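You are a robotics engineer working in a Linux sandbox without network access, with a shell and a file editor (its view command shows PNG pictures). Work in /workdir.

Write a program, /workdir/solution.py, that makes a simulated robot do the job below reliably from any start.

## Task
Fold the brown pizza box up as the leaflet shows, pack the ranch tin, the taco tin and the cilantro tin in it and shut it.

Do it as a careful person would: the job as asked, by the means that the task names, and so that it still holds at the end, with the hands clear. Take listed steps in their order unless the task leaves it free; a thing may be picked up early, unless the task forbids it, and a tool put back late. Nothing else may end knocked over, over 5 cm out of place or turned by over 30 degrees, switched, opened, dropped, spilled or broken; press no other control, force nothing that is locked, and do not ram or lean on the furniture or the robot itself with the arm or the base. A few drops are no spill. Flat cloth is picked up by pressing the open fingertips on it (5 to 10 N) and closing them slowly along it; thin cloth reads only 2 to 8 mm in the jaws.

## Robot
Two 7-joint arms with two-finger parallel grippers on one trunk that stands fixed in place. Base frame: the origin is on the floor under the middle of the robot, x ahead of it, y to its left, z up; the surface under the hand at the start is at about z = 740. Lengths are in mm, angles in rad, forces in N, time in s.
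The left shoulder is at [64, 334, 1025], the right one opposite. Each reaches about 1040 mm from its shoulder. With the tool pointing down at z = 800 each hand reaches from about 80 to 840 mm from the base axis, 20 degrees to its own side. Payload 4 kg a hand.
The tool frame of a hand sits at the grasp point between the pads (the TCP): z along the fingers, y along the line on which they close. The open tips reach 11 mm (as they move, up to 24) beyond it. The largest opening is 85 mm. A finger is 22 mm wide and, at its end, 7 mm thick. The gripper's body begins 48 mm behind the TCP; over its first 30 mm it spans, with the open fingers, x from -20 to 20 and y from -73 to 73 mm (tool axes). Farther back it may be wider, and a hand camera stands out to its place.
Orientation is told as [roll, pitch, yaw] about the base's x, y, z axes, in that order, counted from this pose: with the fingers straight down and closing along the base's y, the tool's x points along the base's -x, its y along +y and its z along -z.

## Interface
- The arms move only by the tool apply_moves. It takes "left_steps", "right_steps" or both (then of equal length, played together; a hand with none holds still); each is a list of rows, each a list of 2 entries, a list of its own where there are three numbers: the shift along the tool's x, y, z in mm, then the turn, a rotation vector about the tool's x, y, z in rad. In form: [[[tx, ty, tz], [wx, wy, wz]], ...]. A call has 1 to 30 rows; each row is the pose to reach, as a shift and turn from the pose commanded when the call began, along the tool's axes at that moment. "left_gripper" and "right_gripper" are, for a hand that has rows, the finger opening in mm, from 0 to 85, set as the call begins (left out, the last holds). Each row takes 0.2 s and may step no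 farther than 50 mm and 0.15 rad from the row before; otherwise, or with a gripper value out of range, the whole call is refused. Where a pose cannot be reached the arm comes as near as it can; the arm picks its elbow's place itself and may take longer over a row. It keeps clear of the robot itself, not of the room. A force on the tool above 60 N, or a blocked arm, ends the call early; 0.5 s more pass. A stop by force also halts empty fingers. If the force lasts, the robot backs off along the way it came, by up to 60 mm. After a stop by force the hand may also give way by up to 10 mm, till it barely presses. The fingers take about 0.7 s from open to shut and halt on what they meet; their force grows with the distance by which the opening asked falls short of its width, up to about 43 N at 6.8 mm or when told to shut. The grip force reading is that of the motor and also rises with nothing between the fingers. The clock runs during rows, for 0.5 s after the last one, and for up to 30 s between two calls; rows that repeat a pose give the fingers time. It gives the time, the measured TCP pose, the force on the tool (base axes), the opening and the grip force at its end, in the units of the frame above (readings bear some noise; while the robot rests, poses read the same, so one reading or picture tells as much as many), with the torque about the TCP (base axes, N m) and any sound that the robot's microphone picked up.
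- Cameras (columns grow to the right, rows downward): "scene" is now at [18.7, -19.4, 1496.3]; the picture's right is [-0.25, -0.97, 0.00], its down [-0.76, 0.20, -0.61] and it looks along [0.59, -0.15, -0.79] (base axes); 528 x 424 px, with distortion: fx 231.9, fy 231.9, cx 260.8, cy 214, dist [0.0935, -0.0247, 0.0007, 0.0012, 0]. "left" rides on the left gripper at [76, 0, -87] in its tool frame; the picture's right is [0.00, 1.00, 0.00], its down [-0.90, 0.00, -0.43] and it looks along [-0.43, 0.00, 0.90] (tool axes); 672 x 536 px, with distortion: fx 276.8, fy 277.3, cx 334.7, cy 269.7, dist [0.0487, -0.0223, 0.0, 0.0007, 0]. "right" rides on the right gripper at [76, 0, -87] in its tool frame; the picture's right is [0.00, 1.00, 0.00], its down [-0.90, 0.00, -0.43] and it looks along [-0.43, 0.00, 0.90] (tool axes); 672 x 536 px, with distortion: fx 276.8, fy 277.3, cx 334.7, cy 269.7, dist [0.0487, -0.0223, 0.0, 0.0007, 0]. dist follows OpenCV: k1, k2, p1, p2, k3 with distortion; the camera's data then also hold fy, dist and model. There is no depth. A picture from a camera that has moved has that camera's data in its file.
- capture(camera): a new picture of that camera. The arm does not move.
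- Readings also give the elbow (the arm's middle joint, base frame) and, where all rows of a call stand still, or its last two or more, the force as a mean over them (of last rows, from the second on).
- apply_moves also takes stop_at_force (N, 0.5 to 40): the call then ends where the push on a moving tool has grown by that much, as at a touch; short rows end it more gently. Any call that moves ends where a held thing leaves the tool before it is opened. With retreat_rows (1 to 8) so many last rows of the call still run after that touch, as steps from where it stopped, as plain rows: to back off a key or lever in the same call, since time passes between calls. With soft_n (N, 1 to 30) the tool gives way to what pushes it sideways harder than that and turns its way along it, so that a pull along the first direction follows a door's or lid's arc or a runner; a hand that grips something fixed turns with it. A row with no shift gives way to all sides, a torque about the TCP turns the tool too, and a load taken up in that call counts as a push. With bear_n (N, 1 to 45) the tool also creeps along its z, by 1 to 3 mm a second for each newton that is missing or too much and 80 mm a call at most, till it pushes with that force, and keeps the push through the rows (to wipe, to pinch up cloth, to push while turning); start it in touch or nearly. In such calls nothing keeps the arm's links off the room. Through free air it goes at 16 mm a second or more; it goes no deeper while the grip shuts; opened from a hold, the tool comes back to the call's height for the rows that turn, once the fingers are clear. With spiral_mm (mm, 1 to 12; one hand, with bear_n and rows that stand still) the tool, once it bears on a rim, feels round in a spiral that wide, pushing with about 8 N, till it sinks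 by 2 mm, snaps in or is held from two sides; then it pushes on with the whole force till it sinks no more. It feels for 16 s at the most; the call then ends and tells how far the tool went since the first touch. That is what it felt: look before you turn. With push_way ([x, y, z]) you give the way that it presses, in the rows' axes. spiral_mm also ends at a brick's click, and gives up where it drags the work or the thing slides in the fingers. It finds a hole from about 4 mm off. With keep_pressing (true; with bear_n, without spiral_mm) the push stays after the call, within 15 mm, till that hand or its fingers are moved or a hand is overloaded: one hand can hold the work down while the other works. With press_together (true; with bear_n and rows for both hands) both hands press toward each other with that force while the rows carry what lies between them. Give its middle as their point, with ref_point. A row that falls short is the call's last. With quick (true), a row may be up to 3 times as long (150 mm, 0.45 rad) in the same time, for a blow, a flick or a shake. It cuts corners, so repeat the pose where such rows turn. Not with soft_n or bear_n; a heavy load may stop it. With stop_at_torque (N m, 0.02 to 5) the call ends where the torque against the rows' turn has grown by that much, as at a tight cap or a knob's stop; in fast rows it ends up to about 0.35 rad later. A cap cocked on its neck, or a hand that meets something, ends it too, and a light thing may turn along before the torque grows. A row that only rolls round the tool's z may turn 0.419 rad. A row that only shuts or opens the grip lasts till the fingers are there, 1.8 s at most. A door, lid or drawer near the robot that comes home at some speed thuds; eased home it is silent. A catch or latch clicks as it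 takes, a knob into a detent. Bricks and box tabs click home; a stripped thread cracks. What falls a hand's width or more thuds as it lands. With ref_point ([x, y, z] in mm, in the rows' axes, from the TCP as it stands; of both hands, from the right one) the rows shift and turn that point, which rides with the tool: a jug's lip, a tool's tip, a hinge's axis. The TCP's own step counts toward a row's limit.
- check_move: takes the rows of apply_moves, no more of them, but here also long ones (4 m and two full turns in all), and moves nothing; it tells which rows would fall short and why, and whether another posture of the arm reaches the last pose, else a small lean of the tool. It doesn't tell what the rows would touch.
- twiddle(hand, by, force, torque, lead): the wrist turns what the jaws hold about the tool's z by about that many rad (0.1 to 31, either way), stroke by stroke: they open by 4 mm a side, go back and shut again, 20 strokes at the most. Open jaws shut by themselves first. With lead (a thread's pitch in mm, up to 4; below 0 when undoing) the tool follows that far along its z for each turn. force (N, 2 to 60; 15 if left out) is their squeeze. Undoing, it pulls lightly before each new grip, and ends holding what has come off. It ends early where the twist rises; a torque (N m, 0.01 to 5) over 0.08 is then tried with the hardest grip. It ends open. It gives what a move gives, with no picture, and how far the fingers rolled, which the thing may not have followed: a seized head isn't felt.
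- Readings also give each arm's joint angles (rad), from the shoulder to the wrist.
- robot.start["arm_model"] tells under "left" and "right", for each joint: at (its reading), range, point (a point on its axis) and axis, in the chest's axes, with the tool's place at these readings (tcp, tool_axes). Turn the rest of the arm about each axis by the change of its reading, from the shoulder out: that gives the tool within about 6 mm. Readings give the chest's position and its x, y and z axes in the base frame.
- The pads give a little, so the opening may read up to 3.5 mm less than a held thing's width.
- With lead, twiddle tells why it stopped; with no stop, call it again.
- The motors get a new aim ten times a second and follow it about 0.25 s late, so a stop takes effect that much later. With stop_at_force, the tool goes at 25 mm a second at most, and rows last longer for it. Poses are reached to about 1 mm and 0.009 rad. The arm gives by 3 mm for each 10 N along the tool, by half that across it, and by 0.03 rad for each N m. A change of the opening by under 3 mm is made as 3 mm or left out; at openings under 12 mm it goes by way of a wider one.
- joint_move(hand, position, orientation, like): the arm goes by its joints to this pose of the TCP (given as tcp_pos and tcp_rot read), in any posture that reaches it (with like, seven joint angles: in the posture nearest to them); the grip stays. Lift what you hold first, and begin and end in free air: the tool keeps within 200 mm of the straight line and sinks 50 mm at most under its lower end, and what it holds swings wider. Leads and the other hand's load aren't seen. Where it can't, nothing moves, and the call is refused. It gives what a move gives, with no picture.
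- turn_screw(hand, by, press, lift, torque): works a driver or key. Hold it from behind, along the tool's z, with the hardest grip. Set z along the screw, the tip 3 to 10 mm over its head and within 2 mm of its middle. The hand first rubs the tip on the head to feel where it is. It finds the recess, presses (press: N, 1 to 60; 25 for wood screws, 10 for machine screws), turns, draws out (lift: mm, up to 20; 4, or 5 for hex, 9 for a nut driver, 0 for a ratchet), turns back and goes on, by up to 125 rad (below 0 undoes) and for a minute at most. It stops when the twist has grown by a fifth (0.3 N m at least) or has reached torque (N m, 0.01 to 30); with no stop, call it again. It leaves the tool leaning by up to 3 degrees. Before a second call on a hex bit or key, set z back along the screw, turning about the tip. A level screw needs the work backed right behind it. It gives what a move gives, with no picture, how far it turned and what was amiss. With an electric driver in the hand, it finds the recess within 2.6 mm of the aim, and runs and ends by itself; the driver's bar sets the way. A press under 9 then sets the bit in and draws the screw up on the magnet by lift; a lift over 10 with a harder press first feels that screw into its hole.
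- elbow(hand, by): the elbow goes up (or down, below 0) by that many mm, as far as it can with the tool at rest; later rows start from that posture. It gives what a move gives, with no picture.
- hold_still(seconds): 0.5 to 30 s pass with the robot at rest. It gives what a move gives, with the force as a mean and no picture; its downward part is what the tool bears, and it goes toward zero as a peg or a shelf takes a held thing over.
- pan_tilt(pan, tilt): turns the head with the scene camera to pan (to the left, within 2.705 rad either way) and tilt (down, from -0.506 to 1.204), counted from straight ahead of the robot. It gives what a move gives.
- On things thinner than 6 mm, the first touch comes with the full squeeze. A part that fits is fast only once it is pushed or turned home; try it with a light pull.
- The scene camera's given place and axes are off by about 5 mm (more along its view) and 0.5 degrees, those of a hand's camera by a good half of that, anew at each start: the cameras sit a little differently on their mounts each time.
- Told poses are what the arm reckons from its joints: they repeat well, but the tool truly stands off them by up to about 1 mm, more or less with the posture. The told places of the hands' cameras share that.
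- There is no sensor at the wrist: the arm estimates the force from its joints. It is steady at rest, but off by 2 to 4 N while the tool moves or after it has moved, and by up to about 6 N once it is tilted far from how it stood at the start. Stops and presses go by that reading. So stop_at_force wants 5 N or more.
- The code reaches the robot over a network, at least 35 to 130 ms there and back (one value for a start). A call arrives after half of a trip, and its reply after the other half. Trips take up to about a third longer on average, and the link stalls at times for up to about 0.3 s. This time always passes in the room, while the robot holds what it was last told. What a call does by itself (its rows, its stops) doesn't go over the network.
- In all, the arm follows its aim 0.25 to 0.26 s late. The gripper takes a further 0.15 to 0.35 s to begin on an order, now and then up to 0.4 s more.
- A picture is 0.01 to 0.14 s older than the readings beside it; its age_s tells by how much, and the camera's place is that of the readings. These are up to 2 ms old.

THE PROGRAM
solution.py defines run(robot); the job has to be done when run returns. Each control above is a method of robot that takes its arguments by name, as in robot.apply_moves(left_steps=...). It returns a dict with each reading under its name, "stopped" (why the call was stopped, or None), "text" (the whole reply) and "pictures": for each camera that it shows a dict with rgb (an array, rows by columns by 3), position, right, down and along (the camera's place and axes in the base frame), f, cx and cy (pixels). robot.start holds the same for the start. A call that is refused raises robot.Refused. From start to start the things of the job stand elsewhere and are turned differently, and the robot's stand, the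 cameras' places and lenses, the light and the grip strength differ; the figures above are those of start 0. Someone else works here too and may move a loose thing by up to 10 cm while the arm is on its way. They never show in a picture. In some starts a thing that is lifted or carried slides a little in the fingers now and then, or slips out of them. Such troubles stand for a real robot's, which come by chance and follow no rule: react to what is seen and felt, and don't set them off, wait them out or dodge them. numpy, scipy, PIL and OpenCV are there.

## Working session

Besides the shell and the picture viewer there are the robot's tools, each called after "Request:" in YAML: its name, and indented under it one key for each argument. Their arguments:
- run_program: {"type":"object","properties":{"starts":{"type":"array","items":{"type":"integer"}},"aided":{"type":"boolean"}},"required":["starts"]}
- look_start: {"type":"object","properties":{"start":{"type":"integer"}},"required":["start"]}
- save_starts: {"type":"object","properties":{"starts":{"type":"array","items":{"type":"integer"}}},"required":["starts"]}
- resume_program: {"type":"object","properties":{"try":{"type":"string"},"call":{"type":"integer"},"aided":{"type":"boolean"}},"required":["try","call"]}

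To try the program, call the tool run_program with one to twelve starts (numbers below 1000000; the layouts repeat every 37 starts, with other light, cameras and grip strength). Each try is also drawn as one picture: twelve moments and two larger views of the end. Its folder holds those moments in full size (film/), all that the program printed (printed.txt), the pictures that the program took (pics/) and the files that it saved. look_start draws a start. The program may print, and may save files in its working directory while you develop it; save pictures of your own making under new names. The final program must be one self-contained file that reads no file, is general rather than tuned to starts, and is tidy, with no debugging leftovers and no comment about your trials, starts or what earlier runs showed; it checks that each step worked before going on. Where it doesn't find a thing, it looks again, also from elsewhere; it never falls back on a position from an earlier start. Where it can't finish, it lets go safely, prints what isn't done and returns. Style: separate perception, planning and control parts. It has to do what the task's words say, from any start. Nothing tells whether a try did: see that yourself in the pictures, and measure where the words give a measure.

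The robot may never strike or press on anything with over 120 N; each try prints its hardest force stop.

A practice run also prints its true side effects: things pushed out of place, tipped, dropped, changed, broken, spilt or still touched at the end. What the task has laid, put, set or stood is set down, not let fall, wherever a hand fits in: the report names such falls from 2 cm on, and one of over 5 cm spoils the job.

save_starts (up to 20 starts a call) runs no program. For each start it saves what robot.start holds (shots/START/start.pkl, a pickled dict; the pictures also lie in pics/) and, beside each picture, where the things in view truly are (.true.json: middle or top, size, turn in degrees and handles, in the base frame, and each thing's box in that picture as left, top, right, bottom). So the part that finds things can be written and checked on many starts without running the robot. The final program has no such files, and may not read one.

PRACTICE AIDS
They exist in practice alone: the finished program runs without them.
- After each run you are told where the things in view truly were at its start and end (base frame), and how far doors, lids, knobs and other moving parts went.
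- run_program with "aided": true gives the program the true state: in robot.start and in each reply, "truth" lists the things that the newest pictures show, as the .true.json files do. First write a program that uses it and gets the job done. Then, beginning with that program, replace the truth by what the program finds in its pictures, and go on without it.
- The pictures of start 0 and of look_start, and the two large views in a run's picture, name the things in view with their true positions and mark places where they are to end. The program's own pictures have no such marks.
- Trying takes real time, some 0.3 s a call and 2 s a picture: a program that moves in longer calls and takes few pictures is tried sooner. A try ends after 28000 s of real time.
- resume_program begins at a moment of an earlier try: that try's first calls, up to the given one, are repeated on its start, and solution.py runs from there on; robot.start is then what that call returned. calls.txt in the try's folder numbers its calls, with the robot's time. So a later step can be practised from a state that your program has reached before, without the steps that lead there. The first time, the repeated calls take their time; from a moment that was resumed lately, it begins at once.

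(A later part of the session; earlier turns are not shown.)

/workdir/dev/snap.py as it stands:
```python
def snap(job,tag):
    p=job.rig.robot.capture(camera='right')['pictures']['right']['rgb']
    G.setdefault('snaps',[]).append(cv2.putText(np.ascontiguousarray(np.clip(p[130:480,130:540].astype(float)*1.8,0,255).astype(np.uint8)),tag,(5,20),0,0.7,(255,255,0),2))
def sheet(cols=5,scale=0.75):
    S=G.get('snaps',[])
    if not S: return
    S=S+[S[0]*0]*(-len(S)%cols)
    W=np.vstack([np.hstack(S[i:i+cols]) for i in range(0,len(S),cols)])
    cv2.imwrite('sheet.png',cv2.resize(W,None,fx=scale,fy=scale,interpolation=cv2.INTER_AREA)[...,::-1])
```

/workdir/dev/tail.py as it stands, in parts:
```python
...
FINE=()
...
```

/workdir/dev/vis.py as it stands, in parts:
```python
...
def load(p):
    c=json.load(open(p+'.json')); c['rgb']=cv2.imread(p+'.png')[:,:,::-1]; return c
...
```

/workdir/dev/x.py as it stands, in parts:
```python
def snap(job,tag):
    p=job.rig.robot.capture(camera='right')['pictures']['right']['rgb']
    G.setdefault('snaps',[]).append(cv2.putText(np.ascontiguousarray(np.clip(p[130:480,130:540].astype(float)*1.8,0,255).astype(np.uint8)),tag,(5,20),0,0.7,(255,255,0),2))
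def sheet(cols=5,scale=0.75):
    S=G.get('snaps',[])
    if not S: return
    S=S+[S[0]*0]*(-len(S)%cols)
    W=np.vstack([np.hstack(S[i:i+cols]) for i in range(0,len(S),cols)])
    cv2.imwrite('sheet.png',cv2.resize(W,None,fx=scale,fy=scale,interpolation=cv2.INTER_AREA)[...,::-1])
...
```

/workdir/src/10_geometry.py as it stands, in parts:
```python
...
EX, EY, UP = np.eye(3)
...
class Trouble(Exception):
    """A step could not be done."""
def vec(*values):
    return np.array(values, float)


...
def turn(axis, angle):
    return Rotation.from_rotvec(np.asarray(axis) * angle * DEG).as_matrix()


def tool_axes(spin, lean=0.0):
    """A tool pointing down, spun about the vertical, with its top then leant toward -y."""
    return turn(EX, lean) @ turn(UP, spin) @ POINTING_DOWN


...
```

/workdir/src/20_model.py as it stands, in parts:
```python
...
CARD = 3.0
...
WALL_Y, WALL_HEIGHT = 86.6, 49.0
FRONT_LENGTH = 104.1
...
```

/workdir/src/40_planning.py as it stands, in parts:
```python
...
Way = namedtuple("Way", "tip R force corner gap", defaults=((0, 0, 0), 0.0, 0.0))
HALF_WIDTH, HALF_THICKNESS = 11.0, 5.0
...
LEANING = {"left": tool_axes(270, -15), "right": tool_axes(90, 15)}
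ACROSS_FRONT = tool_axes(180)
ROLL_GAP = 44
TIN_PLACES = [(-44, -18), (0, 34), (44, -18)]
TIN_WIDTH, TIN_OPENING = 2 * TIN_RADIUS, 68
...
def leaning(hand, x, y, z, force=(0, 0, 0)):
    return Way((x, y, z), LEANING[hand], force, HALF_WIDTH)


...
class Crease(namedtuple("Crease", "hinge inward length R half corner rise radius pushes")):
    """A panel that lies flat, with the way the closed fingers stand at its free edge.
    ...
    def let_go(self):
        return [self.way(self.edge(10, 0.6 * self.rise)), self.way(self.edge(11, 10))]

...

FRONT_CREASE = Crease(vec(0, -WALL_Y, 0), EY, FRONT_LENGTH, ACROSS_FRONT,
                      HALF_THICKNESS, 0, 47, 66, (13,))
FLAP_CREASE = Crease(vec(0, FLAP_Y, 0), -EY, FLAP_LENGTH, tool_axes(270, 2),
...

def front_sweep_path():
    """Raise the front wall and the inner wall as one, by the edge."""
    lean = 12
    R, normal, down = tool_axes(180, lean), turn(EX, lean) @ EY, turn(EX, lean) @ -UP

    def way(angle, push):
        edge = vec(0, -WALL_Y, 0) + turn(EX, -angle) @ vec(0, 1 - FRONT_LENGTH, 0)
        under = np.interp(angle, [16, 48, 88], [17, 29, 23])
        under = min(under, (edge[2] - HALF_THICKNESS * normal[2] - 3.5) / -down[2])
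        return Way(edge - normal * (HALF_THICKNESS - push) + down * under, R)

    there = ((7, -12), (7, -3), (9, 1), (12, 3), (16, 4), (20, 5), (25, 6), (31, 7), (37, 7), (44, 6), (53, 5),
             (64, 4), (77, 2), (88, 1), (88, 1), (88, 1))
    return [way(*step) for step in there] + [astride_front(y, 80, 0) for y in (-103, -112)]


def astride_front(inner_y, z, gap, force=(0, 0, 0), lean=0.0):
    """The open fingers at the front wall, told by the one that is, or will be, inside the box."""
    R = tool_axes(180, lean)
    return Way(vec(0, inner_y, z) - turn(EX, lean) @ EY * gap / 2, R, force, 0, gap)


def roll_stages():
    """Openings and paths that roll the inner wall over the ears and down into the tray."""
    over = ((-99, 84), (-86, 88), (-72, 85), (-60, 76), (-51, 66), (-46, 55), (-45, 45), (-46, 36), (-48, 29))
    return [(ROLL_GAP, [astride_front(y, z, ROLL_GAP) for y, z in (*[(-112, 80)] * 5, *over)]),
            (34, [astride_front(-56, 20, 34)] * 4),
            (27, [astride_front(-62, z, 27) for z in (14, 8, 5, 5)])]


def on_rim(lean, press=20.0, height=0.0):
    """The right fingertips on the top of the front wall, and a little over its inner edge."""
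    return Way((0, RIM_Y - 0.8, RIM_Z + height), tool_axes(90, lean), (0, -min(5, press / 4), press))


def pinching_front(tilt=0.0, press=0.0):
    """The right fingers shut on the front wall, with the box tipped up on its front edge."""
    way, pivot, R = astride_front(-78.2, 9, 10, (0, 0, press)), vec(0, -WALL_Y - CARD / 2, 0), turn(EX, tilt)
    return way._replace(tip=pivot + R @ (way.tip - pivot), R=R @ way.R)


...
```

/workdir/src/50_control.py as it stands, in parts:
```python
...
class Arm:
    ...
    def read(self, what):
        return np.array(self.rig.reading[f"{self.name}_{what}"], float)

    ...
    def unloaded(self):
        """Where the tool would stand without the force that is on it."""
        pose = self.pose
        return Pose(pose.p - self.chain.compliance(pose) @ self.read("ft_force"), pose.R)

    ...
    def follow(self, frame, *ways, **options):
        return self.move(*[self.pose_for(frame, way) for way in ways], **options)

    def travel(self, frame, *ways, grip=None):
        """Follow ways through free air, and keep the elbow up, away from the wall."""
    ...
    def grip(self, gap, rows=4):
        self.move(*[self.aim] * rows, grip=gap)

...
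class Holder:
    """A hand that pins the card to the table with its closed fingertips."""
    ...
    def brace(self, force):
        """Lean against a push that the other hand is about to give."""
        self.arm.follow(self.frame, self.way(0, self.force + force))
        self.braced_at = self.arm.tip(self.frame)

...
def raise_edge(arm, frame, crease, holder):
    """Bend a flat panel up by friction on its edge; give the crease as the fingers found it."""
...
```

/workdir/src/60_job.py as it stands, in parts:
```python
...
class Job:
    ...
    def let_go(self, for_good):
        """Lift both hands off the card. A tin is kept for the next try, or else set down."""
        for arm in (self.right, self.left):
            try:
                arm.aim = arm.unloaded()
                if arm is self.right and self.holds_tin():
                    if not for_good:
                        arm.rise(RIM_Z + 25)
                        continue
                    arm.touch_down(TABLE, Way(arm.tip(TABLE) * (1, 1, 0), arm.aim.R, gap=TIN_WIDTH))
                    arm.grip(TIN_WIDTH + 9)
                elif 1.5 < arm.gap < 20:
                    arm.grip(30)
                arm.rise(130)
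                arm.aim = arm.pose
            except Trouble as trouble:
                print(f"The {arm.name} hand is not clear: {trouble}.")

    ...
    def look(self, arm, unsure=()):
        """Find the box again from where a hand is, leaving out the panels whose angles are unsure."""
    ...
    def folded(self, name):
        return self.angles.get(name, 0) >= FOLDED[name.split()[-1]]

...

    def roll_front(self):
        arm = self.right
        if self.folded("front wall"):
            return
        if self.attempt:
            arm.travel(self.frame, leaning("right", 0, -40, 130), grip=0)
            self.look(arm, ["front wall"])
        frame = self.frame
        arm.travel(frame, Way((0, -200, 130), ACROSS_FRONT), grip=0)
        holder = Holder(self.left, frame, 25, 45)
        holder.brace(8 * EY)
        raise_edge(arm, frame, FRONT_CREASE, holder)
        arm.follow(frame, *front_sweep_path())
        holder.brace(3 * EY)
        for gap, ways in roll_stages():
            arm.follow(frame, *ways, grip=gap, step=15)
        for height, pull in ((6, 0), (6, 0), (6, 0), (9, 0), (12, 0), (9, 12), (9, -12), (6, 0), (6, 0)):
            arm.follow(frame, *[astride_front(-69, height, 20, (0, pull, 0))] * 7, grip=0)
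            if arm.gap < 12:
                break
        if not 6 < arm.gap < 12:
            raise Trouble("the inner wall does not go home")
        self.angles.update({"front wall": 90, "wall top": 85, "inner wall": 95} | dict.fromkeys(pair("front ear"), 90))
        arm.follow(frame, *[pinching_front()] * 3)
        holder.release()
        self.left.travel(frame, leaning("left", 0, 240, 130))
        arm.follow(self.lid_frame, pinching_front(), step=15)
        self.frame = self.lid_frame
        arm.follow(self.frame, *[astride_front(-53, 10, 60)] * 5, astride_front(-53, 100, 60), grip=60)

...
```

```bash
cd /workdir; python3 - <<'E'
s=open('src/40_planning.py').read()
a=s.index('def front_sweep_path'); b=s.index('def on_rim')
new='''def front_sweep_path():
    """Raise the front wall with the fingers' flat side, which grips the edge and then gets deep behind it."""
    def way(tip, lean):
        return Way(tip, tool_axes(90, lean), corner=-HALF_WIDTH)

    def at_edge(angle, lean, under, push):
        edge = vec(0, -137, 2) + turn(EX, -angle) @ vec(0, -54, 0)
        return way(edge + turn(EX, lean) @ vec(0, push, -under), lean)

    def on_arc(angle, lean, radius=64):
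        return way(vec(0, -WALL_Y, CARD / 2) + turn(EX, -angle) @ vec(0, -radius, 0), lean)

    entry = ((8, 3, 7, -8), (8, 3, 7, 0), (10, 4, 7, 2), (15, 9, 7, 3), (22, 17, 8, 3), (32, 23, 12, 3),
             (42, 25, 18, 2), (53, 25, 25, 1), (64, 25, 31, -1))
    over = ((27, 25), (37, 25), (48, 22), (60, 18), (72, 14), (84, 10), (94, 5), *[(99, 0)] * 4)
    return ([at_edge(*step) for step in entry] + [on_arc(*step) for step in over]
            + [on_arc(angle, 0, 70) for angle in (88, 70, 52)] + [way((0, -165, 66), 0)])


def astride_front(inner_y, z, gap, force=(0, 0, 0), lean=0.0):
    """The open fingers at the front wall, told by the one that is, or will be, inside the box."""
    R = tool_axes(180, lean)
    return Way(vec(0, inner_y, z) - turn(EX, lean) @ EY * gap / 2, R, force, 0, gap)


def roll_stages(half_rolled):
    """Openings and paths that roll the inner wall over the ears and down into the tray.

    One finger rolls it while the other backs the front wall. The tool leans while it presses down,
    because an open finger curls up under a push along its length.
    """
    if half_rolled:
        onto = [(85, (-70, 160, 35), (-70, 74, 35), (-55, 75, 35), (-40, 82, 35), (-28, 90, 35), (-18, 93, 35)),
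                (50, *[(-47, 73, 35)] * 4)]
    else:
        onto = [(50, (-165, 66, 8), (-145, 68, 10), (-128, 76, 14), (-110, 84, 20), (-92, 87, 26), (-75, 85, 30),
                 (-59, 78, 30))]
    down = [(50, (-48, 68, 28), (-42, 57, 23), (-41, 47, 17), (-42, 38, 12)),
            (42, (-45, 33, 8), (-47, 29, 5), (-48, 27, 3), (-48, 27, 3)),
            (34, *[(-56, 20, 0)] * 4),
            (27, *[(-62, z, 0) for z in (14, 8, 5, 5)])]
    return [(gap, [astride_front(y, z, gap, lean=lean) for y, z, lean in steps]) for gap, *steps in onto + down]


'''
s=s[:a]+new+s[b:]
s=s.replace('''FRONT_CREASE = Crease(vec(0, -WALL_Y, 0), EY, FRONT_LENGTH, ACROSS_FRONT,
                      HALF_THICKNESS, 0, 47, 66, (13,))''','''FRONT_CREASE = Crease(vec(0, -WALL_Y, 0), EY, FRONT_LENGTH, tool_axes(90, 2),
                      HALF_WIDTH, 0, 47, 66, (13, 15))''')
s=s.replace('ACROSS_FRONT = tool_axes(180)\nROLL_GAP = 44\n','')
open('src/40_planning.py','w').write(s)

s=open('src/60_job.py').read()
a=s.index('    def roll_front'); b=s.index('        for height, pull in')
new='''    def roll_front(self):
        arm, half_rolled = self.right, "inner wall" in self.angles
        if self.folded("front wall"):
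            return
        if self.attempt:
            self.left.travel(self.frame, leaning("left", 0, 150, 130))
            arm.travel(self.frame, leaning("right", 0, -40, 130), grip=0)
            self.look(arm, ["front wall"])
        frame = self.frame
        arm.travel(frame, Way((0, -200, 130), FRONT_CREASE.R), grip=0)
        holder = Holder(self.left, frame, 40, 45)
        if not half_rolled:
            holder.brace(8 * EY)
            raise_edge(arm, frame, FRONT_CREASE, holder)
            arm.follow(frame, *front_sweep_path())
        holder.brace(3 * EY)
        for gap, ways in roll_stages(half_rolled):
            arm.follow(frame, *ways, grip=gap, step=15)
'''
s=s[:a]+new+s[b:]
s=s.replace('''        if not 6 < arm.gap < 12:
            raise Trouble("the inner wall does not go home")
''','''        if arm.gap < 6:
            raise Trouble("the front wall got away from the fingers")
        if arm.gap > 12:
            self.angles.update({"front wall": 15, "wall top": 57, "inner wall": 35})
            arm.grip(85, 6)
            raise Trouble("the inner wall does not go home")
''')
open('src/60_job.py','w').write(s)
E
cat dev/snap.py > dev/x.py; cat >> dev/x.py <<'E'
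def main(job):
    arm=job.right
    for a in job.rig.arms: a.aim=a.unloaded()
    try:
        snap(job,'jam'); job.angles.update({"front wall": 15, "wall top": 57, "inner wall": 35})
        arm.grip(85,6); snap(job,'open')
        job.let_go(False); snap(job,'up'); job.attempt=1
        global FINE
        job.roll_front(); snap(job,'end')
    finally: sheet(4,0.7)
E
python3 - <<'E'
import json
s=json.load(open('/workdir/runs/068_start0/state_6_115.json')); s['n']=138; json.dump(s,open('/tmp/st.json','w'))
E
X=dev/x.py ./build dev 6 6 /tmp/st.json
```

```text
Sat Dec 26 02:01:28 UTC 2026
```

Request:
resume_program:
  try: "068_start0"
  call: 138
  aided: true

```text
start 0: the program ran to its end; ended at 293 s after 15 calls; force stops 0; side effects: kit box inner is still touched; picture: runs/074_start0/film.png
truly, at the start (base frame, mm): brown pizza box middle [545.0, -119.0, 741.0], turned 28.0 degrees; ranch tin middle [579.0, -451.0, 758.0], turned -95.0 degrees; brown pizza box inside top [545.0, -117.0, 743.0], turned 28.0 degrees; taco tin middle [669.0, -435.0, 758.0], turned -88.0 degrees; cilantro tin middle [759.0, -450.0, 758.0], turned -81.0 degrees; brown pizza box left lid wing middle [347.0, 24.0, 741.0], turned to 0.0 degrees (shut 90.0, open 0.0); brown pizza box left back ear middle [391.0, -77.0, 741.0], turned to 0.0 degrees (shut 90.0, open 0.0); brown pizza box lid middle [442.0, 72.0, 741.0], turned to -0.0 degrees (shut 90.0, open 0.0); brown pizza box back wall middle [492.0, -21.0, 741.0], turned to -0.0 degrees (shut 90.0, open 0.0); brown pizza box lid flap middle [393.0, 161.0, 741.0], turned to 0.0 degrees (shut 90.0, open 0.0); brown pizza box left front ear middle [497.0, -273.0, 741.0], turned to -0.0 degrees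 (shut 90.0, open 0.0); brown pizza box left side middle [443.0, -174.0, 741.0], turned to 0.0 degrees (shut 90.0, open 0.0); brown pizza box right lid wing middle [533.0, 125.0, 741.0], turned to 0.0 degrees (shut 90.0, open 0.0); brown pizza box right back ear middle [594.0, 34.0, 741.0], turned to 0.0 degrees (shut 90.0, open 0.0); seasoning board middle [669.0, -443.0, 744.0], turned -90.0 degrees; brown pizza box inner wall middle [625.0, -265.0, 741.0], turned to -0.0 degrees (shut 90.0, open 0.0)
truly, at the end (base frame, mm): brown pizza box middle [601.0, -52.0, 916.0], turned -91.0 degrees; ranch tin middle [579.0, -451.0, 758.0], turned -95.0 degrees; brown pizza box inside top [604.0, -52.0, 916.0], turned -91.0 degrees; taco tin middle [669.0, -435.0, 758.0], turned -88.0 degrees; cilantro tin middle [759.0, -450.0, 758.0], turned -81.0 degrees; brown pizza box inner wall middle [499.0, -70.0, 1030.0], turned to 16.3 degrees (shut 90.0, open 0.0); brown pizza box wall top middle [500.0, -66.0, 1003.0], turned to 15.3 degrees (shut 90.0, open 0.0); brown pizza box front wall middle [513.0, -62.0, 980.0], turned to 28.1 degrees (shut 90.0, open 0.0); brown pizza box left front ear middle [542.0, 0.0, 990.0], turned to 87.2 degrees (shut 90.0, open 0.0); brown pizza box right front ear middle [540.0, -123.0, 967.0], turned to 88.9 degrees (shut 90.0, open 0.0); brown pizza box left side middle [615.0, 35.0, 953.0], turned to 88.8 degrees (shut 90.0, open 0.0); brown pizza box right side middle [613.0, -145.0, 921.0], turned to 91.2 degrees (shut 90.0, open 0.0); brown pizza box left back ear middle [684.0, 14.0, 908.0], turned to 95.9 degrees (shut 90.0, open 0.0); brown pizza box right back ear middle [682.0, -112.0, 885.0], turned to 95.9 degrees (shut 90.0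, open 0.0); brown pizza box back wall middle [698.0, -43.0, 861.0], turned to 0.7 degrees (shut 90.0, open 0.0); brown pizza box left lid wing middle [795.0, 69.0, 827.0], turned to 0.3 degrees (shut 90.0, open 0.0)
truly, parts that move: brown pizza box left lid wing turns from 90 (shut) to 0 (open) degrees: 0 at the start, 0 to 0.3 on the way, 0.3 at the end; brown pizza box left back ear turns from 90 (shut) to 0 (open) degrees: 0 at the start, 0 to 96.6 on the way, 95.9 at the end; brown pizza box lid turns from 90 (shut) to 0 (open) degrees: -0 at the start, -0.3 to 1.3 on the way, 1.3 at the end; brown pizza box back wall turns from 90 (shut) to 0 (open) degrees: -0 at the start, -0 to 0.7 on the way, 0.7 at the end; brown pizza box lid flap turns from 90 (shut) to 0 (open) degrees: 0 at the start, 0 to 0 on the way, 0 at the end; brown pizza box left front ear turns from 90 (shut) to 0 (open) degrees: -0 at the start, -0 to 94.8 on the way, 87.2 at the end; brown pizza box left side turns from 90 (shut) to 0 (open) degrees: 0 at the start, 0 to 90.5 on the way, 88.8 at the end; brown pizza box right lid wing turns from 90 (shut) to 0 (open) degrees: 0 at the start, 0 to 0.4 on the way, 0.4 at the end
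```

```bash
cd /workdir; ./L | grep -v capture | cut -c1-170 | sed 's/main<_run_code//'; cp $(ls -d runs/* | tail -1)/sheet.png /tmp/sheet.png
```

```text
/workdir/runs/074_start0
139 275.4 grip<main R[0.9 -69.9 25.1] F[0 2 4] g78 Ns=90 Fs=92 Nfe=89 Ffe=89 Nbe=96 Fbe=97 fw=70 top=83 in=30 box(498.9,-32.9,0.3)
140 277.2 rise<let_go R[-33.4 -104.4 29.4] F[-2 0 -12] g85 fw=40 top=58 in=36 box(486.9,-33.9,-2.3) STOP stopped in row 4 (right hand): the arm was blocked; the commanded
The right hand is not clear: the arm was stopped (stopped in row 4 (right hand): the arm was blocked; the commanded pose is now the measured one).
141 278.6 rise<let_go L[-8.9 0.9 132.2] F[-2 0 -1] g0 top=57
142 280.2 travel<roll_front L[0.7 139.4 132.8] F[0 -1 1] g0
143 285.1 travel<roll_front R[-0.6 -25.5 139. ] F[0 0 -1] g3 Ns=89 fw=32 top=27 in=19 box(623.5,-52.1,-88.6) tilt14
144 286.1 travel<roll_front R[-0.4 -28.7 132.8] F[0 1 0] g3 fw=34 box(622.9,-56.5,-89.5) tilt14
    fit (503.1,-32.7,-2.6) err(-119.8,23.8,86.9) q0.24 s18
    fit (462.0,-54.7,-6.8) err(-160.9,1.8,82.7) q0.37 s27
    fit (465.9,-63.2,-5.6) err(-157.0,-6.7,83.9) q0.32 s25
    fit (641.6,63.1,-12.3) err(18.7,119.6,77.2) q0.31 s20
146 288.2 look<roll_front R[0.3 -29.6 182.3] F[1 0 0] g3 fw=31 top=25 box(618.1,-56.9,-89.7) tilt19
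    fit (497.5,-27.6,0.9) err(-120.8,29.1,90.7) q0.21 s19
    fit (590.4,-53.3,-5.5) err(-27.9,3.4,84.3) q0.33 s30
    fit (586.3,-68.5,-2.0) err(-32.0,-11.8,87.8) q0.35 s35
    fit (476.4,91.6,-2.9) err(-141.9,148.3,86.9) q0.34 s19
148 290.4 look<roll_front R[-0.2 -29.4 231.9] F[1 0 -2] g3 fw=29 top=21 in=17 box(610.9,-53.5,-88.9) tilt25
    fit (488.8,-23.1,-2.5) err(-122.3,30.4,86.3) q0.22 s22
    fit (585.3,-67.7,-1.7) err(-25.8,-14.2,87.2) q0.37 s38
    fit (585.6,-69.2,-0.8) err(-25.5,-15.7,88.0) q0.36 s37
    fit (585.3,-67.8,-1.6) err(-25.8,-14.3,87.3) q0.37 s38
150 292.5 look<roll_front R[-0.2 -29.3 282. ] F[1 -2 -2] g3 top=15 box(601.5,-51.3,-88.2) tilt32
Traceback (most recent call last):
  File "solution.py", line 1814, in run
    try: main(job)
         ~~~~^^^^^
  File "solution.py", line 1837, in main
    job.roll_front(); snap(job,'end')
    ~~~~~~~~~~~~~~^^
  File "solution.py", line 1431, in roll_front
    self.look(arm, ["front wall"])
    ~~~~~~~~~^^^^^^^^^^^^^^^^^^^^^
  File "solution.py", line 1255, in look
    raise Trouble("the box is not to be seen")
<run_path>.Trouble: the box is not to be seen

END Ns=89 Fs=91 Nfe=87 Ffe=89 Nbe=96 Fbe=96 fw=28 top=15 in=16 bw=1 lid=1 Nw=0
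```

View /tmp/sheet.png

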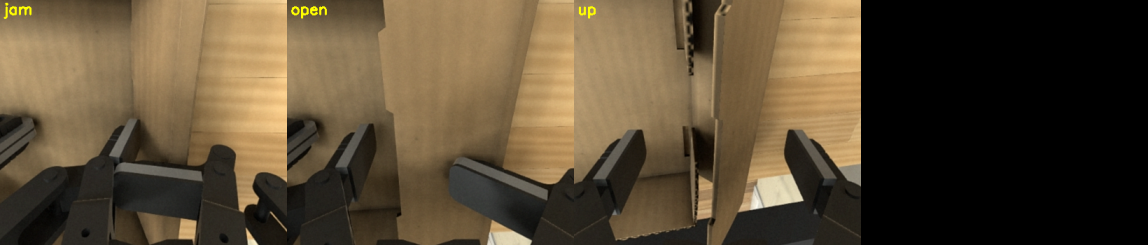

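```bash
cd /workdir; python3 - <<'E'
s=open('src/60_job.py').read()
s=s.replace("for arm in (self.right, self.left):\n            try:","for arm in (self.right, self.left, self.right):\n            try:")
open('src/60_job.py','w').write(s)
E
cat dev/snap.py > dev/x.py; cat >> dev/x.py <<'E'
def main(job):
    arm=job.right
    for a in job.rig.arms: a.aim=a.unloaded()
    try:
        job.left.follow(job.frame,leaning('left',0,25,12),leaning('left',0,40,15)); Holder(job.left,job.frame,40,45,above=15)
        job.angles.update({"front wall": 15, "wall top": 57, "inner wall": 35})
        arm.grip(85,6); snap(job,'open')
        job.let_go(False); snap(job,'up'); job.attempt=1
        global FINE
        job.roll_front(); snap(job,'end')
    finally: sheet(4,0.7)
E
X=dev/x.py ./build dev 6 6 /tmp/st.json
```

```text
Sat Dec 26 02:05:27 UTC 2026
```

Request:
resume_program:
  try: "068_start0"
  call: 138
  aided: true

```text
start 0: the program ran to its end; ended at 317 s after 30 calls; force stops 0; side effects: none; picture: runs/075_start0/film.png
truly, at the start (base frame, mm): brown pizza box middle [545.0, -119.0, 741.0], turned 28.0 degrees; ranch tin middle [579.0, -451.0, 758.0], turned -95.0 degrees; brown pizza box inside top [545.0, -117.0, 743.0], turned 28.0 degrees; taco tin middle [669.0, -435.0, 758.0], turned -88.0 degrees; cilantro tin middle [759.0, -450.0, 758.0], turned -81.0 degrees; brown pizza box left lid wing middle [347.0, 24.0, 741.0], turned to 0.0 degrees (shut 90.0, open 0.0); brown pizza box left back ear middle [391.0, -77.0, 741.0], turned to 0.0 degrees (shut 90.0, open 0.0); brown pizza box lid middle [442.0, 72.0, 741.0], turned to -0.0 degrees (shut 90.0, open 0.0); brown pizza box back wall middle [492.0, -21.0, 741.0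], turned to -0.0 degrees (shut 90.0, open 0.0); brown pizza box lid flap middle [393.0, 161.0, 741.0], turned to 0.0 degrees (shut 90.0, open 0.0); brown pizza box left front ear middle [497.0, -273.0, 741.0], turned to -0.0 degrees (shut 90.0, open 0.0); brown pizza box left side middle [443.0, -174.0, 741.0], turned to 0.0 degrees (shut 90.0, open 0.0); brown pizza box right lid wing middle [533.0, 125.0, 741.0], turned to 0.0 degrees (shut 90.0, open 0.0); brown pizza box right back ear middle [594.0, 34.0, 741.0], turned to 0.0 degrees (shut 90.0, open 0.0); seasoning board middle [669.0, -443.0, 744.0], turned -90.0 degrees; brown pizza box inner wall middle [625.0, -265.0, 741.0], turned to -0.0 degrees (shut 90.0, open 0.0)
truly, at the end (base frame, mm): brown pizza box middle [500.0, -74.0, 742.0], turned 0.0 degrees; ranch tin middle [579.0, -451.0, 758.0], turned -95.0 degrees; brown pizza box inside top [500.0, -73.0, 743.0], turned 0.0 degrees; taco tin middle [669.0, -435.0, 758.0], turned -88.0 degrees; cilantro tin middle [759.0, -450.0, 758.0], turned -81.0 degrees; brown pizza box wall top middle [500.0, -158.0, 791.0], turned to 76.1 degrees (shut 90.0, open 0.0); brown pizza box inner wall middle [500.0, -154.0, 768.0], turned to 102.8 degrees (shut 90.0, open 0.0); brown pizza box front wall middle [500.0, -161.0, 766.0], turned to 89.6 degrees (shut 90.0, open 0.0); brown pizza box right side middle [591.0, -74.0, 766.0], turned to 91.4 degrees (shut 90.0, open 0.0); brown pizza box left side middle [408.0, -75.0, 766.0], turned to 89.4 degrees (shut 90.0, open 0.0); brown pizza box lid flap middle [499.0, 244.0, 742.0], turned to 0.3 degrees (shut 90.0, open 0.0); brown pizza box lid middle [499.0, 143.0, 741.0], turned to 0.1 degrees (shut 90.0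, open 0.0); brown pizza box right lid wing middle [605.0, 147.0, 742.0], turned to 0.3 degrees (shut 90.0, open 0.0); brown pizza box left lid wing middle [393.0, 146.0, 742.0], turned to 0.2 degrees (shut 90.0, open 0.0); brown pizza box left back ear middle [435.0, 6.0, 766.0], turned to 96.5 degrees (shut 90.0, open 0.0); brown pizza box right back ear middle [563.0, 6.0, 765.0], turned to 96.5 degrees (shut 90.0, open 0.0)
truly, parts that move: brown pizza box left lid wing turns from 90 (shut) to 0 (open) degrees: 0 at the start, 0 to 0.3 on the way, 0.2 at the end; brown pizza box left back ear turns from 90 (shut) to 0 (open) degrees: 0 at the start, 0 to 96.5 on the way, 96.5 at the end; brown pizza box lid turns from 90 (shut) to 0 (open) degrees: -0 at the start, -0.2 to 0.1 on the way, 0.1 at the end; brown pizza box back wall turns from 90 (shut) to 0 (open) degrees: -0 at the start, -0.3 to 0.2 on the way, -0.3 at the end; brown pizza box lid flap turns from 90 (shut) to 0 (open) degrees: 0 at the start, 0 to 0.3 on the way, 0.3 at the end; brown pizza box left front ear turns from 90 (shut) to 0 (open) degrees: -0 at the start, -0 to 87.7 on the way, 87.7 at the end; brown pizza box left side turns from 90 (shut) to 0 (open) degrees: 0 at the start, 0 to 90.5 on the way, 89.4 at the end; brown pizza box right lid wing turns from 90 (shut) to 0 (open) degrees: 0 at the start, 0 to 0.3 on the way, 0.3 at the end
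```

```bash
cd /workdir; ./L | grep -v capture | cut -c1-170 | sed 's/main<_run_code//'; cp $(ls -d runs/* | tail -1)/sheet.png /tmp/sheet.png
```

```text
/workdir/runs/075_start0
139 269.5  L[3.2 25.1 19.4] F[-1 -1 -1] g0 Ns=90 Fs=92 Ffe=90 Nbe=96 Fbe=96 fw=89 top=97 in=62 box(500.3,-38.7,0.0)
140 271.6 __init__<main L[2.3 25.4 4.8] F[6 -8 33] g0
141 272.4 brace<__init__ L[2.3 25.4 4.7] F[1 -3 31] g0
142 276.5 grip<main R[2.7 -68.5 36.5] F[-6 5 22] g82 fw=66 top=78 in=37
143 278.1 rise<let_go R[4.6 -73.2 123.7] F[0 -1 0] g85 fw=44 top=57 in=35
144 279.5 rise<let_go L[7.5 20. 129.7] F[-1 -1 0] g0
145 280.5 rise<let_go R[4.7 -72.6 130. ] F[1 0 -2] g85
146 282.0 travel<roll_front L[-1. 138.7 133. ] F[-1 -2 0] g0 Nfe=88
147 285.8 travel<roll_front R[0.1 -30.1 133.2] F[2 0 0] g0
    fit (499.0,-38.0,-0.4) err(-0.7,0.3,-0.4) q0.72 s51
149 287.3 travel<roll_front R[-0.7 -200.3 129.9] F[1 0 1] g0
150 288.2 travel<roll_front elbow R[-0.6 -200.3 129.8] F[2 0 0] g0 q[0.4 0.5 0.4 1.8 -0.3 0.9 -1.5]
151 291.1 __init__<roll_front L[-0.9 29.6 5.4] F[5 -6 37] g0
152 291.9 brace<__init__ L[-0.9 29.5 5.2] F[1 -2 34] g0
153 292.6 brace<roll_front L[-0.9 29.5 5.2] F[2 0 33] g0
154 299.3 roll_front<main R[-1. -52.5 69.1] F[0 -4 -1] g85 Ns=89 fw=90
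155 300.9 roll_front<main R[-0.7 -68. 58.9] F[2 -1 0] g51 fw=89
156 302.5 roll_front<main R[-0.5 -66.5 33.9] F[-2 -1 3] g50 fw=85 top=72 in=41
157 303.9 roll_front<main R[-0.8 -68.9 27.5] F[1 -1 4] g41 fw=89 top=80 in=46
158 305.3 roll_front<main R[-0.7 -72.6 20.9] F[1 1 1] g35 top=89 in=51
159 306.7 roll_front<main R[0.1 -75.8 7. ] F[2 -1 4] g28 top=97 in=60
160 308.8 roll_front<main R[-0.3 -84.6 7.2] F[0 -6 6] g10 top=71 in=109
161 310.0 roll_front<main R[-0.3 -84.6 7.2] F[3 -1 0] g9
162 311.8 release<roll_front L[-0.5 28.9 90.6] F[0 -1 0] g0
163 313.4 travel<roll_front L[-1.5 229. 133.3] F[0 -1 0] g0 box(500.1,-36.4,-0.3)
164 314.6 roll_front<main R[1.1 -119.4 9.1] F[0 1 0] g9 box(501.1,-73.1,-0.3)
165 316.9 roll_front<main R[-0.1 -83.2 100. ] F[0 -2 0] g60 top=76 in=103
END Ns=89 Fs=91 Nfe=88 Ffe=90 Nbe=96 Fbe=96 fw=90 top=76 in=103 bw=-0 lid=0 Nw=0 Fw=0 flap=0
```

```bash
cd /workdir; for s in 2 32 36; do echo "## $s"; awk '/^==/{st=$2} /^    fit/{printf "%s:%s%s%s ", st,$3,$4,$5} END{print ""}' runs/068_start$s/log.txt | sed 's/err//g'; done; W=200 ./S 068 2 5 30 | head -24
```

```text
## 2
0:(0.3,-2.2,0.0)q0.67s97 0:(0.2,-2.0,0.0)q0.67s97 0:(0.2,-2.2,0.0)q0.67s97 1:(1.7,1.5,-0.1)q0.65s61 1:(-1.5,2.8,-0.1)q0.75s75 1:(-3.0,0.4,-0.1)q0.70s57 1:(-0.4,1.0,-0.0)q0.74s199 1:(-1.0,-1.4,0.0)q0.65s53 1:(-2.8,-1.0,-0.2)q0.60s56 1:(-2.6,-1.0,-0.1)q0.60s56 1:(-2.7,-1.2,-0.2)q0.60s56 1:(-2.7,-0.9,-0.2)q0.61s56 1:(-1.4,0.7,-0.2)q0.55s54 1:(-1.4,0.6,-0.3)q0.55s54 1:(-1.4,0.9,-0.2)q0.56s55 1:(-1.5,0.7,-0.3)q0.55s54 1:(-0.8,0.7,0.0)q0.70s185 2:(-0.5,0.6,-0.0)q0.66s68 2:(13.5,-0.4,-0.1)q0.40s41 2:(-0.3,0.2,0.1)q0.63s61 2:(-0.3,0.2,0.1)q0.63s61 2:(-66.1,1.2,0.6)q0.43s37 3:(-0.2,0.1,-0.3)q0.80s46 3:(-0.5,0.0,0.2)q0.69s44 3:(-0.7,0.3,0.4)q0.76s50 4:(-0.3,2.2,0.3)q0.80s46 4:(0.0,1.8,0.1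)q0.82s24 5:(1.6,0.3,-0.0)q0.75s34 5:(1.5,0.2,-0.1)q0.83s27 7:(1.8,-1.1,0.4)q0.75s54 8:(1.3,-0.9,0.6)q0.78s56 9:(1.8,1.4,-0.1)q0.80s31 9:(1.6,1.6,-0.1)q0.80s30 10:(1.3,-0.8,0.4)q0.78s55 11:(6.4,0.5,0.3)q0.71s36 11:(2.3,-1.7,0.5)q0.73s50 12:(0.3,-0.5,-0.4)q0.61s29 12:(6.8,0.2,-0.0)q0.67s37 12:(0.5,-0.5,-0.3)q0.61s29 12:(7.1,-0.5,-0.5)q0.66s37 12:(1.8,-1.0,0.0)q0.72s50 13:(0.0,-0.8,-0.4)q0.65s27 13:(1.3,-1.0,-0.2)q0.72s50 14:(1.5,-1.1,0.0)q0.72s50 15:(1.9,-0.5,-0.5)q0.58s43 15:(1.1,-0.4,-1.4)q0.58s44 15:(1.4,-0.3,-1.4)q0.58s44 15:(2.7,-0.4,-1.0)q0.57s43 
## 32
0:(1.9,1.1,0.0)q0.64s76 0:(1.9,1.0,0.0)q0.64s76 0:(1.9,1.3,0.1)q0.63s75 1:(-1.0,1.1,0.0)q0.55s47 1:(-1.0,1.1,0.0)q0.55s47 1:(-0.9,1.0,0.0)q0.55s47 1:(-1.0,0.9,-0.0)q0.55s46 1:(-0.4,0.7,0.0)q0.69s59 1:(-0.1,2.0,-0.0)q0.64s47 1:(-0.6,1.4,-0.1)q0.68s158 1:(1.8,3.6,-0.3)q0.63s45 1:(4.1,-2.7,-0.3)q0.61s29 1:(4.0,-2.7,-0.3)q0.61s29 1:(4.0,-2.6,-0.4)q0.61s29 1:(-51.7,0.7,1.3)q0.28s15 1:(-0.9,-5.5,-0.4)q0.52s45 1:(1.0,48.7,0.1)q0.39s36 1:(-1.1,-5.4,-0.5)q0.52s45 1:(-3.3,-121.1,2.7)q0.29s21 1:(0.5,-0.3,-0.3)q0.66s126 2:(0.6,-0.6,-0.2)q0.59s40 2:(0.6,-0.6,-0.2)q0.59s40 2:(0.7,-0.6,-0.2)q0.59s39 2:(0.6,-0.6,-0.2)q0.59s40 2:(1.4,-1.1,0.1)q0.52s7 2:(85.2,-3.1,-2.7)q0.33s17 2:(85.0,-2.9,-2.5)q0.33s16 2:(23.9,-2.4,-0.0)q0.20s10 2:(1.7,-0.2,-0.5)q0.59s59 2:(1.5,-0.1,-0.5)q0.59s59 2:(1.5,-0.1,-0.5)q0.59s59 2:(1.6,-0.1,-0.5)q0.59s59 3:(1.3,-0.4,-0.5)q0.78s36 3:(0.1,-2.0,0.9)q0.39s3 3:(-0.2,101.9,0.1)q0.37s8 3:(1.4,109.8,-0.3)q0.37s8 3:(-100.1,58.6,-2.5)q0.36s4 3:(1.1,-0.1,0.0)q0.70s35 3:(1.1,-0.5,-0.2)q0.82s40 4:(-0.8,2.3,-0.1)q0.76s38 4:(-0.5,2.2,-0.1)q0.72s14 5:(2.7,0.0,-0.6)q0.71s23 5:(2.5,0.1,-0.5)q0.75s14 7:(2.0,-1.9,-0.3)q0.84s57 8:(2.0,-1.6,-0.0)q0.86s59 9:(0.1,2.5,-0.2)q0.72s26 9:(0.4,2.5,-0.4)q0.70s22 10:(2.2,-1.5,-0.5)q0.87s57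 11:(0.4,-0.8,-0.6)q0.69s28 11:(2.2,-1.7,-0.1)q0.84s55 12:(0.6,-1.0,-0.4)q0.63s31 12:(2.4,-2.1,-0.2)q0.85s56 13:(0.6,-0.9,-0.4)q0.62s26 13:(2.5,-1.8,-0.2)q0.85s56 14:(2.3,-1.9,-0.3)q0.86s57 15:(2.6,-1.6,-1.1)q0.64s44 
## 36
0:(-0.7,-1.0,0.1)q0.62s89 0:(-0.7,-1.0,0.1)q0.62s89 0:(-0.7,-0.9,0.1)q0.62s89 1:(-1.2,0.2,0.0)q0.60s47 1:(-1.2,0.2,0.0)q0.60s47 1:(-1.3,0.4,0.0)q0.58s50 1:(-1.3,0.2,0.0)q0.60s47 1:(-1.2,0.4,0.0)q0.74s64 1:(-1.8,0.1,-0.0)q0.67s48 1:(-1.3,0.2,0.1)q0.67s161 1:(1.3,-1.7,0.0)q0.64s47 1:(-1.9,-1.7,-0.1)q0.62s55 1:(-1.9,2.6,0.0)q0.59s50 1:(-1.8,3.3,0.1)q0.59s55 1:(-1.5,-50.3,0.2)q0.43s36 1:(91.3,-51.1,-4.3)q0.33s28 1:(-0.5,-0.4,0.1)q0.67s175 2:(-0.3,-0.4,0.0)q0.63s57 2:(12.7,15.6,0.2)q0.16s15 2:(-0.7,-0.4,-0.1)q0.63s58 2:(-0.7,-0.4,-0.1)q0.63s58 2:(46.5,-0.7,-1.2)q0.39s41 3:(-1.2,-0.6,-0.5)q0.78s39 3:(-0.4,-0.5,-0.1)q0.64s38 3:(-0.4,-0.6,0.1)q0.77s46 4:(-1.2,0.9,-0.1)q0.75s41 4:(-0.3,0.6,0.0)q0.79s22 5:(0.8,-0.4,-0.1)q0.69s31 5:(1.1,-0.1,-0.1)q0.78s25 7:(1.0,-1.9,-0.3)q0.83s59 8:(0.8,-1.9,-0.1)q0.84s60 9:(0.4,1.0,-0.1)q0.71s24 9:(0.4,-0.4,-0.1)q0.72s24 10:(1.1,-1.5,-0.2)q0.84s60 11:(0.3,-0.9,-0.2)q0.64s27 11:(1.2,-1.9,-0.2)q0.80s55 12:(0.0,-0.8,-0.2)q0.64s29 12:(1.0,-1.8,-0.2)q0.81s56 13:(-0.5,-0.2,-0.0)q0.67s26 13:(1.7,-1.2,-0.1)q0.81s57 14:(1.6,-2.1,0.2)q0.81s56 15:(1.8,-1.1,-0.3)q0.62s47 
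== 5 folding the front ears call 86
87 155.7 travel<fold_front_ears R[0.3 -99.3 123.1] F[0 -1 1] g0
    fit (509.5,37.0,-1.8) err(1.6,0.3,-0.0) q0.75 s34
89 158.1 __init__<fold_front_ears L[-0.2 24.6 5.2] F[2 -4 21] g0
90 158.9 brace<__init__ L[-0.2 24.6 5.1] F[1 -1 21] g0
91 160.8 travel<fold_front_ears R[-109.9 -109.6 103. ] F[1 -1 -1] g0
92 167.1 fold_ear<fold_front_ears R[-78.9 -44.8 21.6] F[1 2 1] g0 Ns=78 Nfe=170
93 169.4 fold_ear<fold_front_ears R[-65.9 -118.2 84.6] F[0 0 0] g0 Nfe=94
94 174.2 fold_front_ears R[-109.9 -109.6 102.8] F[2 1 1] g0 Ns=90
95 175.7 travel<fold_front_ears R[110.4 -109.4 101.9] F[-1 1 0] g0
96 182.1 fold_ear<fold_front_ears R[80.5 -44.8 22.5] F[-3 1 1] g0 Fs=71 Ffe=172
97 184.2 fold_ear<fold_front_ears R[66.4 -117.7 85. ] F[0 0 2] g0 Fs=73 Ffe=95
98 189.2 fold_front_ears R[110.5 -109.3 102.8] F[0 0 -1] g0 Fs=92
99 190.9 release<fold_front_ears L[-0.4 24.5 90.5] F[-1 0 -1] g0
100 192.1 travel<fold_front_ears L[-0.6 140. 133. ] F[-2 0 -1] g0
101 193.2 travel<fold_front_ears R[1.1 -49. 92.7] F[-2 0 1] g0
    fit (509.0,36.9,-2.0) err(1.5,0.2,-0.1) q0.83 s27
    far side=94 true 91.7
    near side=87 true 90.5
    far front ear=91 true 95.0
    near front ear=86 true 93.9
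== 6 rolling the front wall call 102
103 198.3 travel<roll_front R[0. -200.1 130.5] F[-3 -1 2] g0
104 201.0 __init__<roll_front L[-0.1 14.7 5. ] F[7 -8 39] g0
```

```bash
cd /workdir; sed -n 200,270p src/30_perception.py; cat src/34_table.py
```

```text
        frame = frame.changed(*change[:3])
        if calibrate:
            for picture in pictures:
                picture.mount = picture.mount + change[3:]
    seen = sum(m.seen.sum() for m in matches)
    return Fit(frame, pictures[0].mount, strength.sum() / max(seen, 8), strength.sum())


def best_on_grid(matches, slopes):
    """The change of the frame, in units of its spread, at which the marks respond most."""
    response = gaussian_filter1d(np.vstack([m.response for m in matches]), 2, axis=1)
    grid = np.stack(np.meshgrid(*[np.linspace(-1.4, 1.4, 17)] * 3), -1).reshape(-1, 3)
    index = np.round(grid @ slopes.T / Match.STEP).astype(int) + response.shape[1] // 2
    total = response[np.arange(len(response)), np.clip(index, 0, response.shape[1] - 1)].sum(1)
    return grid[(total - 0.5 * (grid ** 2).sum(1)).argmax()]


def search_box(picture, angles, around, reach, swing, wanted=lambda name: True):
    """The frames within reach and swing of a guess in which the box's level lines show best."""
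    cell, extent = 2.5, 350.0
    marks = Marks(angles, wanted)
    level = np.abs(unit(marks.span)).max(1) > 0.995
    level &= (np.abs(marks.span[:, 2]) < 2) & ((marks.centre[:, 2] < 6) | (np.abs(marks.centre[:, 2] - 51) < 4))
    level &= ~marks.hidden(around.local(picture.camera()[0])) | all(abs(a) < 8 for a in angles.values())
    half, span = round((reach + extent) / cell), round(reach / cell)
    fine = np.arange(-2 * half, 2 * half + 1) * cell / 2
    tops = {}
    for high in set(marks.centre[level, 2] > 25):
        tops[high] = cv2.pyrDown(picture.top_view(around.x + fine, around.y + fine, 51 if high else CARD))
    found = []
    for yaw in around.yaw + np.arange(-swing, swing + 0.1, 1.5):
        spin = cv2.getRotationMatrix2D((half, half), -yaw, 1)
        turned = {high: cv2.warpAffine(top, spin, top.shape[:2]) for high, top in tops.items()}
        maps, score = {}, np.zeros((2 * span + 1, 2 * span + 1), np.float32)
        for i in np.flatnonzero(level):
            axis = int(abs(marks.span[i, 0]) > abs(marks.span[i, 1]))
            key = (marks.centre[i, 2] > 25, axis, marks.kind[i])
            if key not in maps:
                maps[key] = line_map(turned[key[0]], axis, key[2])
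            row, col = half - span + np.round(marks.centre[i, :2] / cell).astype(int)
            sign = np.sign(marks.outward[i, axis]) if marks.kind[i] == OUTLINE else 1
            score += sign * maps[key][row:row + 2 * span + 1, col:col + 2 * span + 1]
        row, col = np.unravel_index(score.argmax(), score.shape)
        shift = turn(UP, yaw) @ vec(row - span, col - span, 0) * cell
        found.append((score.max(), Frame(around.x + shift[0], around.y + shift[1], yaw)))
    return [frame for _, frame in sorted(found, key=lambda pair: -pair[0])[:3]]


def line_map(top, axis, kind):
    """The response of a top view to lines of one kind that run square to the given axis."""
    def shifted(image, by):
        return np.roll(image, -by, axis)

    smooth = cv2.blur(top, (9, 1) if axis == 0 else (1, 9))
    bright, tint = smooth[..., BRIGHT], smooth[..., TINT]
    ridge = (shifted(bright, 2) + shifted(bright, -2)) / 2 - bright
    ridge -= np.abs(shifted(bright, 2) - shifted(bright, -2)) / 4
    step = (shifted(tint, 1) + shifted(tint, 2) - shifted(tint, -1) - shifted(tint, -2)) / 2
    if kind == CREASE:
        response = ridge / 0.04
    elif kind == OUTLINE:
        response = 0.7 * step / 0.1
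    else:
        response = np.maximum(ridge, np.abs(shifted(bright, 1) - shifted(bright, -1))) / 0.2
    clear = cv2.erode(smooth[..., CLEAR], np.ones((5, 5))) > 0.95
    return np.where(clear, np.tanh(response), 0).astype(np.float32)


def find_table_edge(pictures, blank):
    """The x of the table's front edge, or None: a long step in colour that two views agree on."""
    xs, ys = np.arange(blank.x - 420, blank.x - 50, 2.0), np.arange(blank.y - 350, blank.y + 420, 4.0)
    x, y = np.meshgrid(xs, ys, indexing="ij")
    on = blank.local(np.dstack([x, y, 0 * x]))
    bare = (np.abs(on[..., 0]) > 150) | (on[..., 1] < -205) | (on[..., 1] > 350)
    votes = []
    for picture in pictures:
        layers = picture.layers.copy()
        layers[..., CLEAR] = 1
        top = cv2.blur(picture.top_view(xs, ys, 0, layers), (5, 3))
        beyond, before = np.roll(top, -3, 0), np.roll(top, 3, 0)
        usable = bare & (np.minimum(beyond, before)[..., CLEAR] > 0.99) & (beyond[..., TINT] > 0.3)
        usable[:4] = usable[-4:] = False
        change = beyond - before
        step = np.minimum(np.hypot(change[..., BRIGHT], 2 * change[..., TINT]) / 0.3, 1)
        votes.append((step * usable).sum(1) / np.maximum(usable.sum(1), 40))
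    agreed = np.sort(votes, 0)[-2]
    if agreed.max() < 0.55:
        return None
    return xs[agreed > 0.9 * agreed.max()].max() - 4


def find_clear_depth(pictures, blank):
    """The x up to which the table behind the blank is seen to be bare."""
    xs, ys = np.arange(blank.x + 100, blank.x + 330, 4.0), np.arange(-130, 260, 5.0)
    bare = np.any([picture.top_view(xs, ys, 0)[..., CLEAR] > 0.9 for picture in pictures], 0)
    return xs[np.argmin(np.r_[bare[:-1].mean(1) > 0.85, False])]


# How pure a tin's colour is, from log red, green and blue: near 1 on the tin, 0 on all else.
TIN_COLOURS = {
    "ranch": lambda r, g, b: np.minimum((b - r) / 0.8, (b - g) / 0.25),
    "taco": lambda r, g, b: np.minimum((r - g - 0.22) / 0.7, (r - b) / 0.9),
    "cilantro": lambda r, g, b: np.minimum((g - r) / 0.5, (g - b) / 0.45),
}
Tin = namedtuple("Tin", "foot likeness")


def centroid(polygon):
    moments = cv2.moments(polygon)
    return vec(moments["m10"], moments["m01"]) / max(moments["m00"], 1e-9)


def tin_outline(picture, foot):
    """The outline in the picture of a tin that stands on this point."""
    around = np.linspace(0, 2 * np.pi, 36, endpoint=False)
    ring = foot + TIN_RADIUS * np.c_[np.cos(around), np.sin(around), 0 * around]
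    return cv2.convexHull(np.stack(picture.project(np.vstack([ring, ring + TIN_HEIGHT * UP])), -1))


def find_tin(picture, name, height=BOARD_HEIGHT):
    """The tin of this name, taken to stand at this height above the table, or None."""
    smooth = cv2.GaussianBlur(picture.colour, (0, 0), 1)
    purity = TIN_COLOURS[name](*np.moveaxis(smooth, -1, 0)) * (smooth.max(2) > 3.2)
    tins = []
    for level in (0.5, 0.35, 0.2):
        patch = cv2.morphologyEx((purity > level).astype(np.uint8), cv2.MORPH_OPEN, np.ones((3, 3)))
        patch = cv2.morphologyEx(patch, cv2.MORPH_CLOSE, np.ones((7, 7)))
        for contour in cv2.findContours(patch, cv2.RETR_EXTERNAL, cv2.CHAIN_APPROX_SIMPLE)[0]:
            x, y, width, rows = cv2.boundingRect(contour)
            if cv2.contourArea(contour) > 60 and purity[y:y + rows, x:x + width].max() > 0.5:
                tins.append(tin_under(picture, cv2.convexHull(contour).astype(np.float32), height))
    return max((tin for tin in tins if tin and tin.likeness > 0.3), key=lambda tin: tin.likeness, default=None)


def tin_under(picture, patch, height):
    """The tin that would show where this patch does, and how well their outlines agree."""
    place, axes = picture.camera()
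    middle = centroid(patch)
    ray = np.r_[(middle - (picture.data["cx"], picture.data["cy"])) / picture.data["f"], 1] @ axes
    if unit(ray)[2] > -0.3:
        return None
    foot = place + ray * (TABLE_Z + height + TIN_HEIGHT / 2 - place[2]) / ray[2] - TIN_HEIGHT / 2 * UP
    for _ in range(3):
        shown = [centroid(tin_outline(picture, foot + d)) for d in (0 * EX, EX, EY)]
        slopes = np.c_[shown[1] - shown[0], shown[2] - shown[0]]
        foot[:2] += np.linalg.lstsq(slopes, middle - shown[0], rcond=None)[0]
    outline = tin_outline(picture, foot)
    common = cv2.intersectConvexConvex(outline, patch)[0]
    return Tin(foot, common / (cv2.contourArea(outline) + cv2.contourArea(patch) - common))


def stands_on_board(picture, foot):
    """Whether the ground about a tin is the grey board rather than wood or card."""
    around = np.linspace(0, 2 * np.pi, 48, endpoint=False)
    ring = picture.sample((foot + 42 * np.c_[np.cos(around), np.sin(around), 0 * around])[None])[0]
    lit = ring[ring[:, BRIGHT] > 3.9]
    return len(lit) == 0 or np.mean(lit[:, TINT] < GREY_TINT) > 0.5


def find_standing_tin(picture, name):
    """The tin of this name, on the board or off it, or None."""
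    tin = find_tin(picture, name)
    return tin if tin is None or stands_on_board(picture, tin.foot) else find_tin(picture, name, CARD / 2)


def lid_is_down(picture, frame, angles):
    """A lid that is down hides the tins, and lies too low to hide the sides' edges."""
    tins = [find_tin(picture, name, CARD) for name in TIN_COLOURS]
    return (sum(tin.likeness > 0.6 for tin in tins if tin) < 2
            and all(80 < measure_fold(picture, frame, angles, name) < 100 for name in pair("side")))
```

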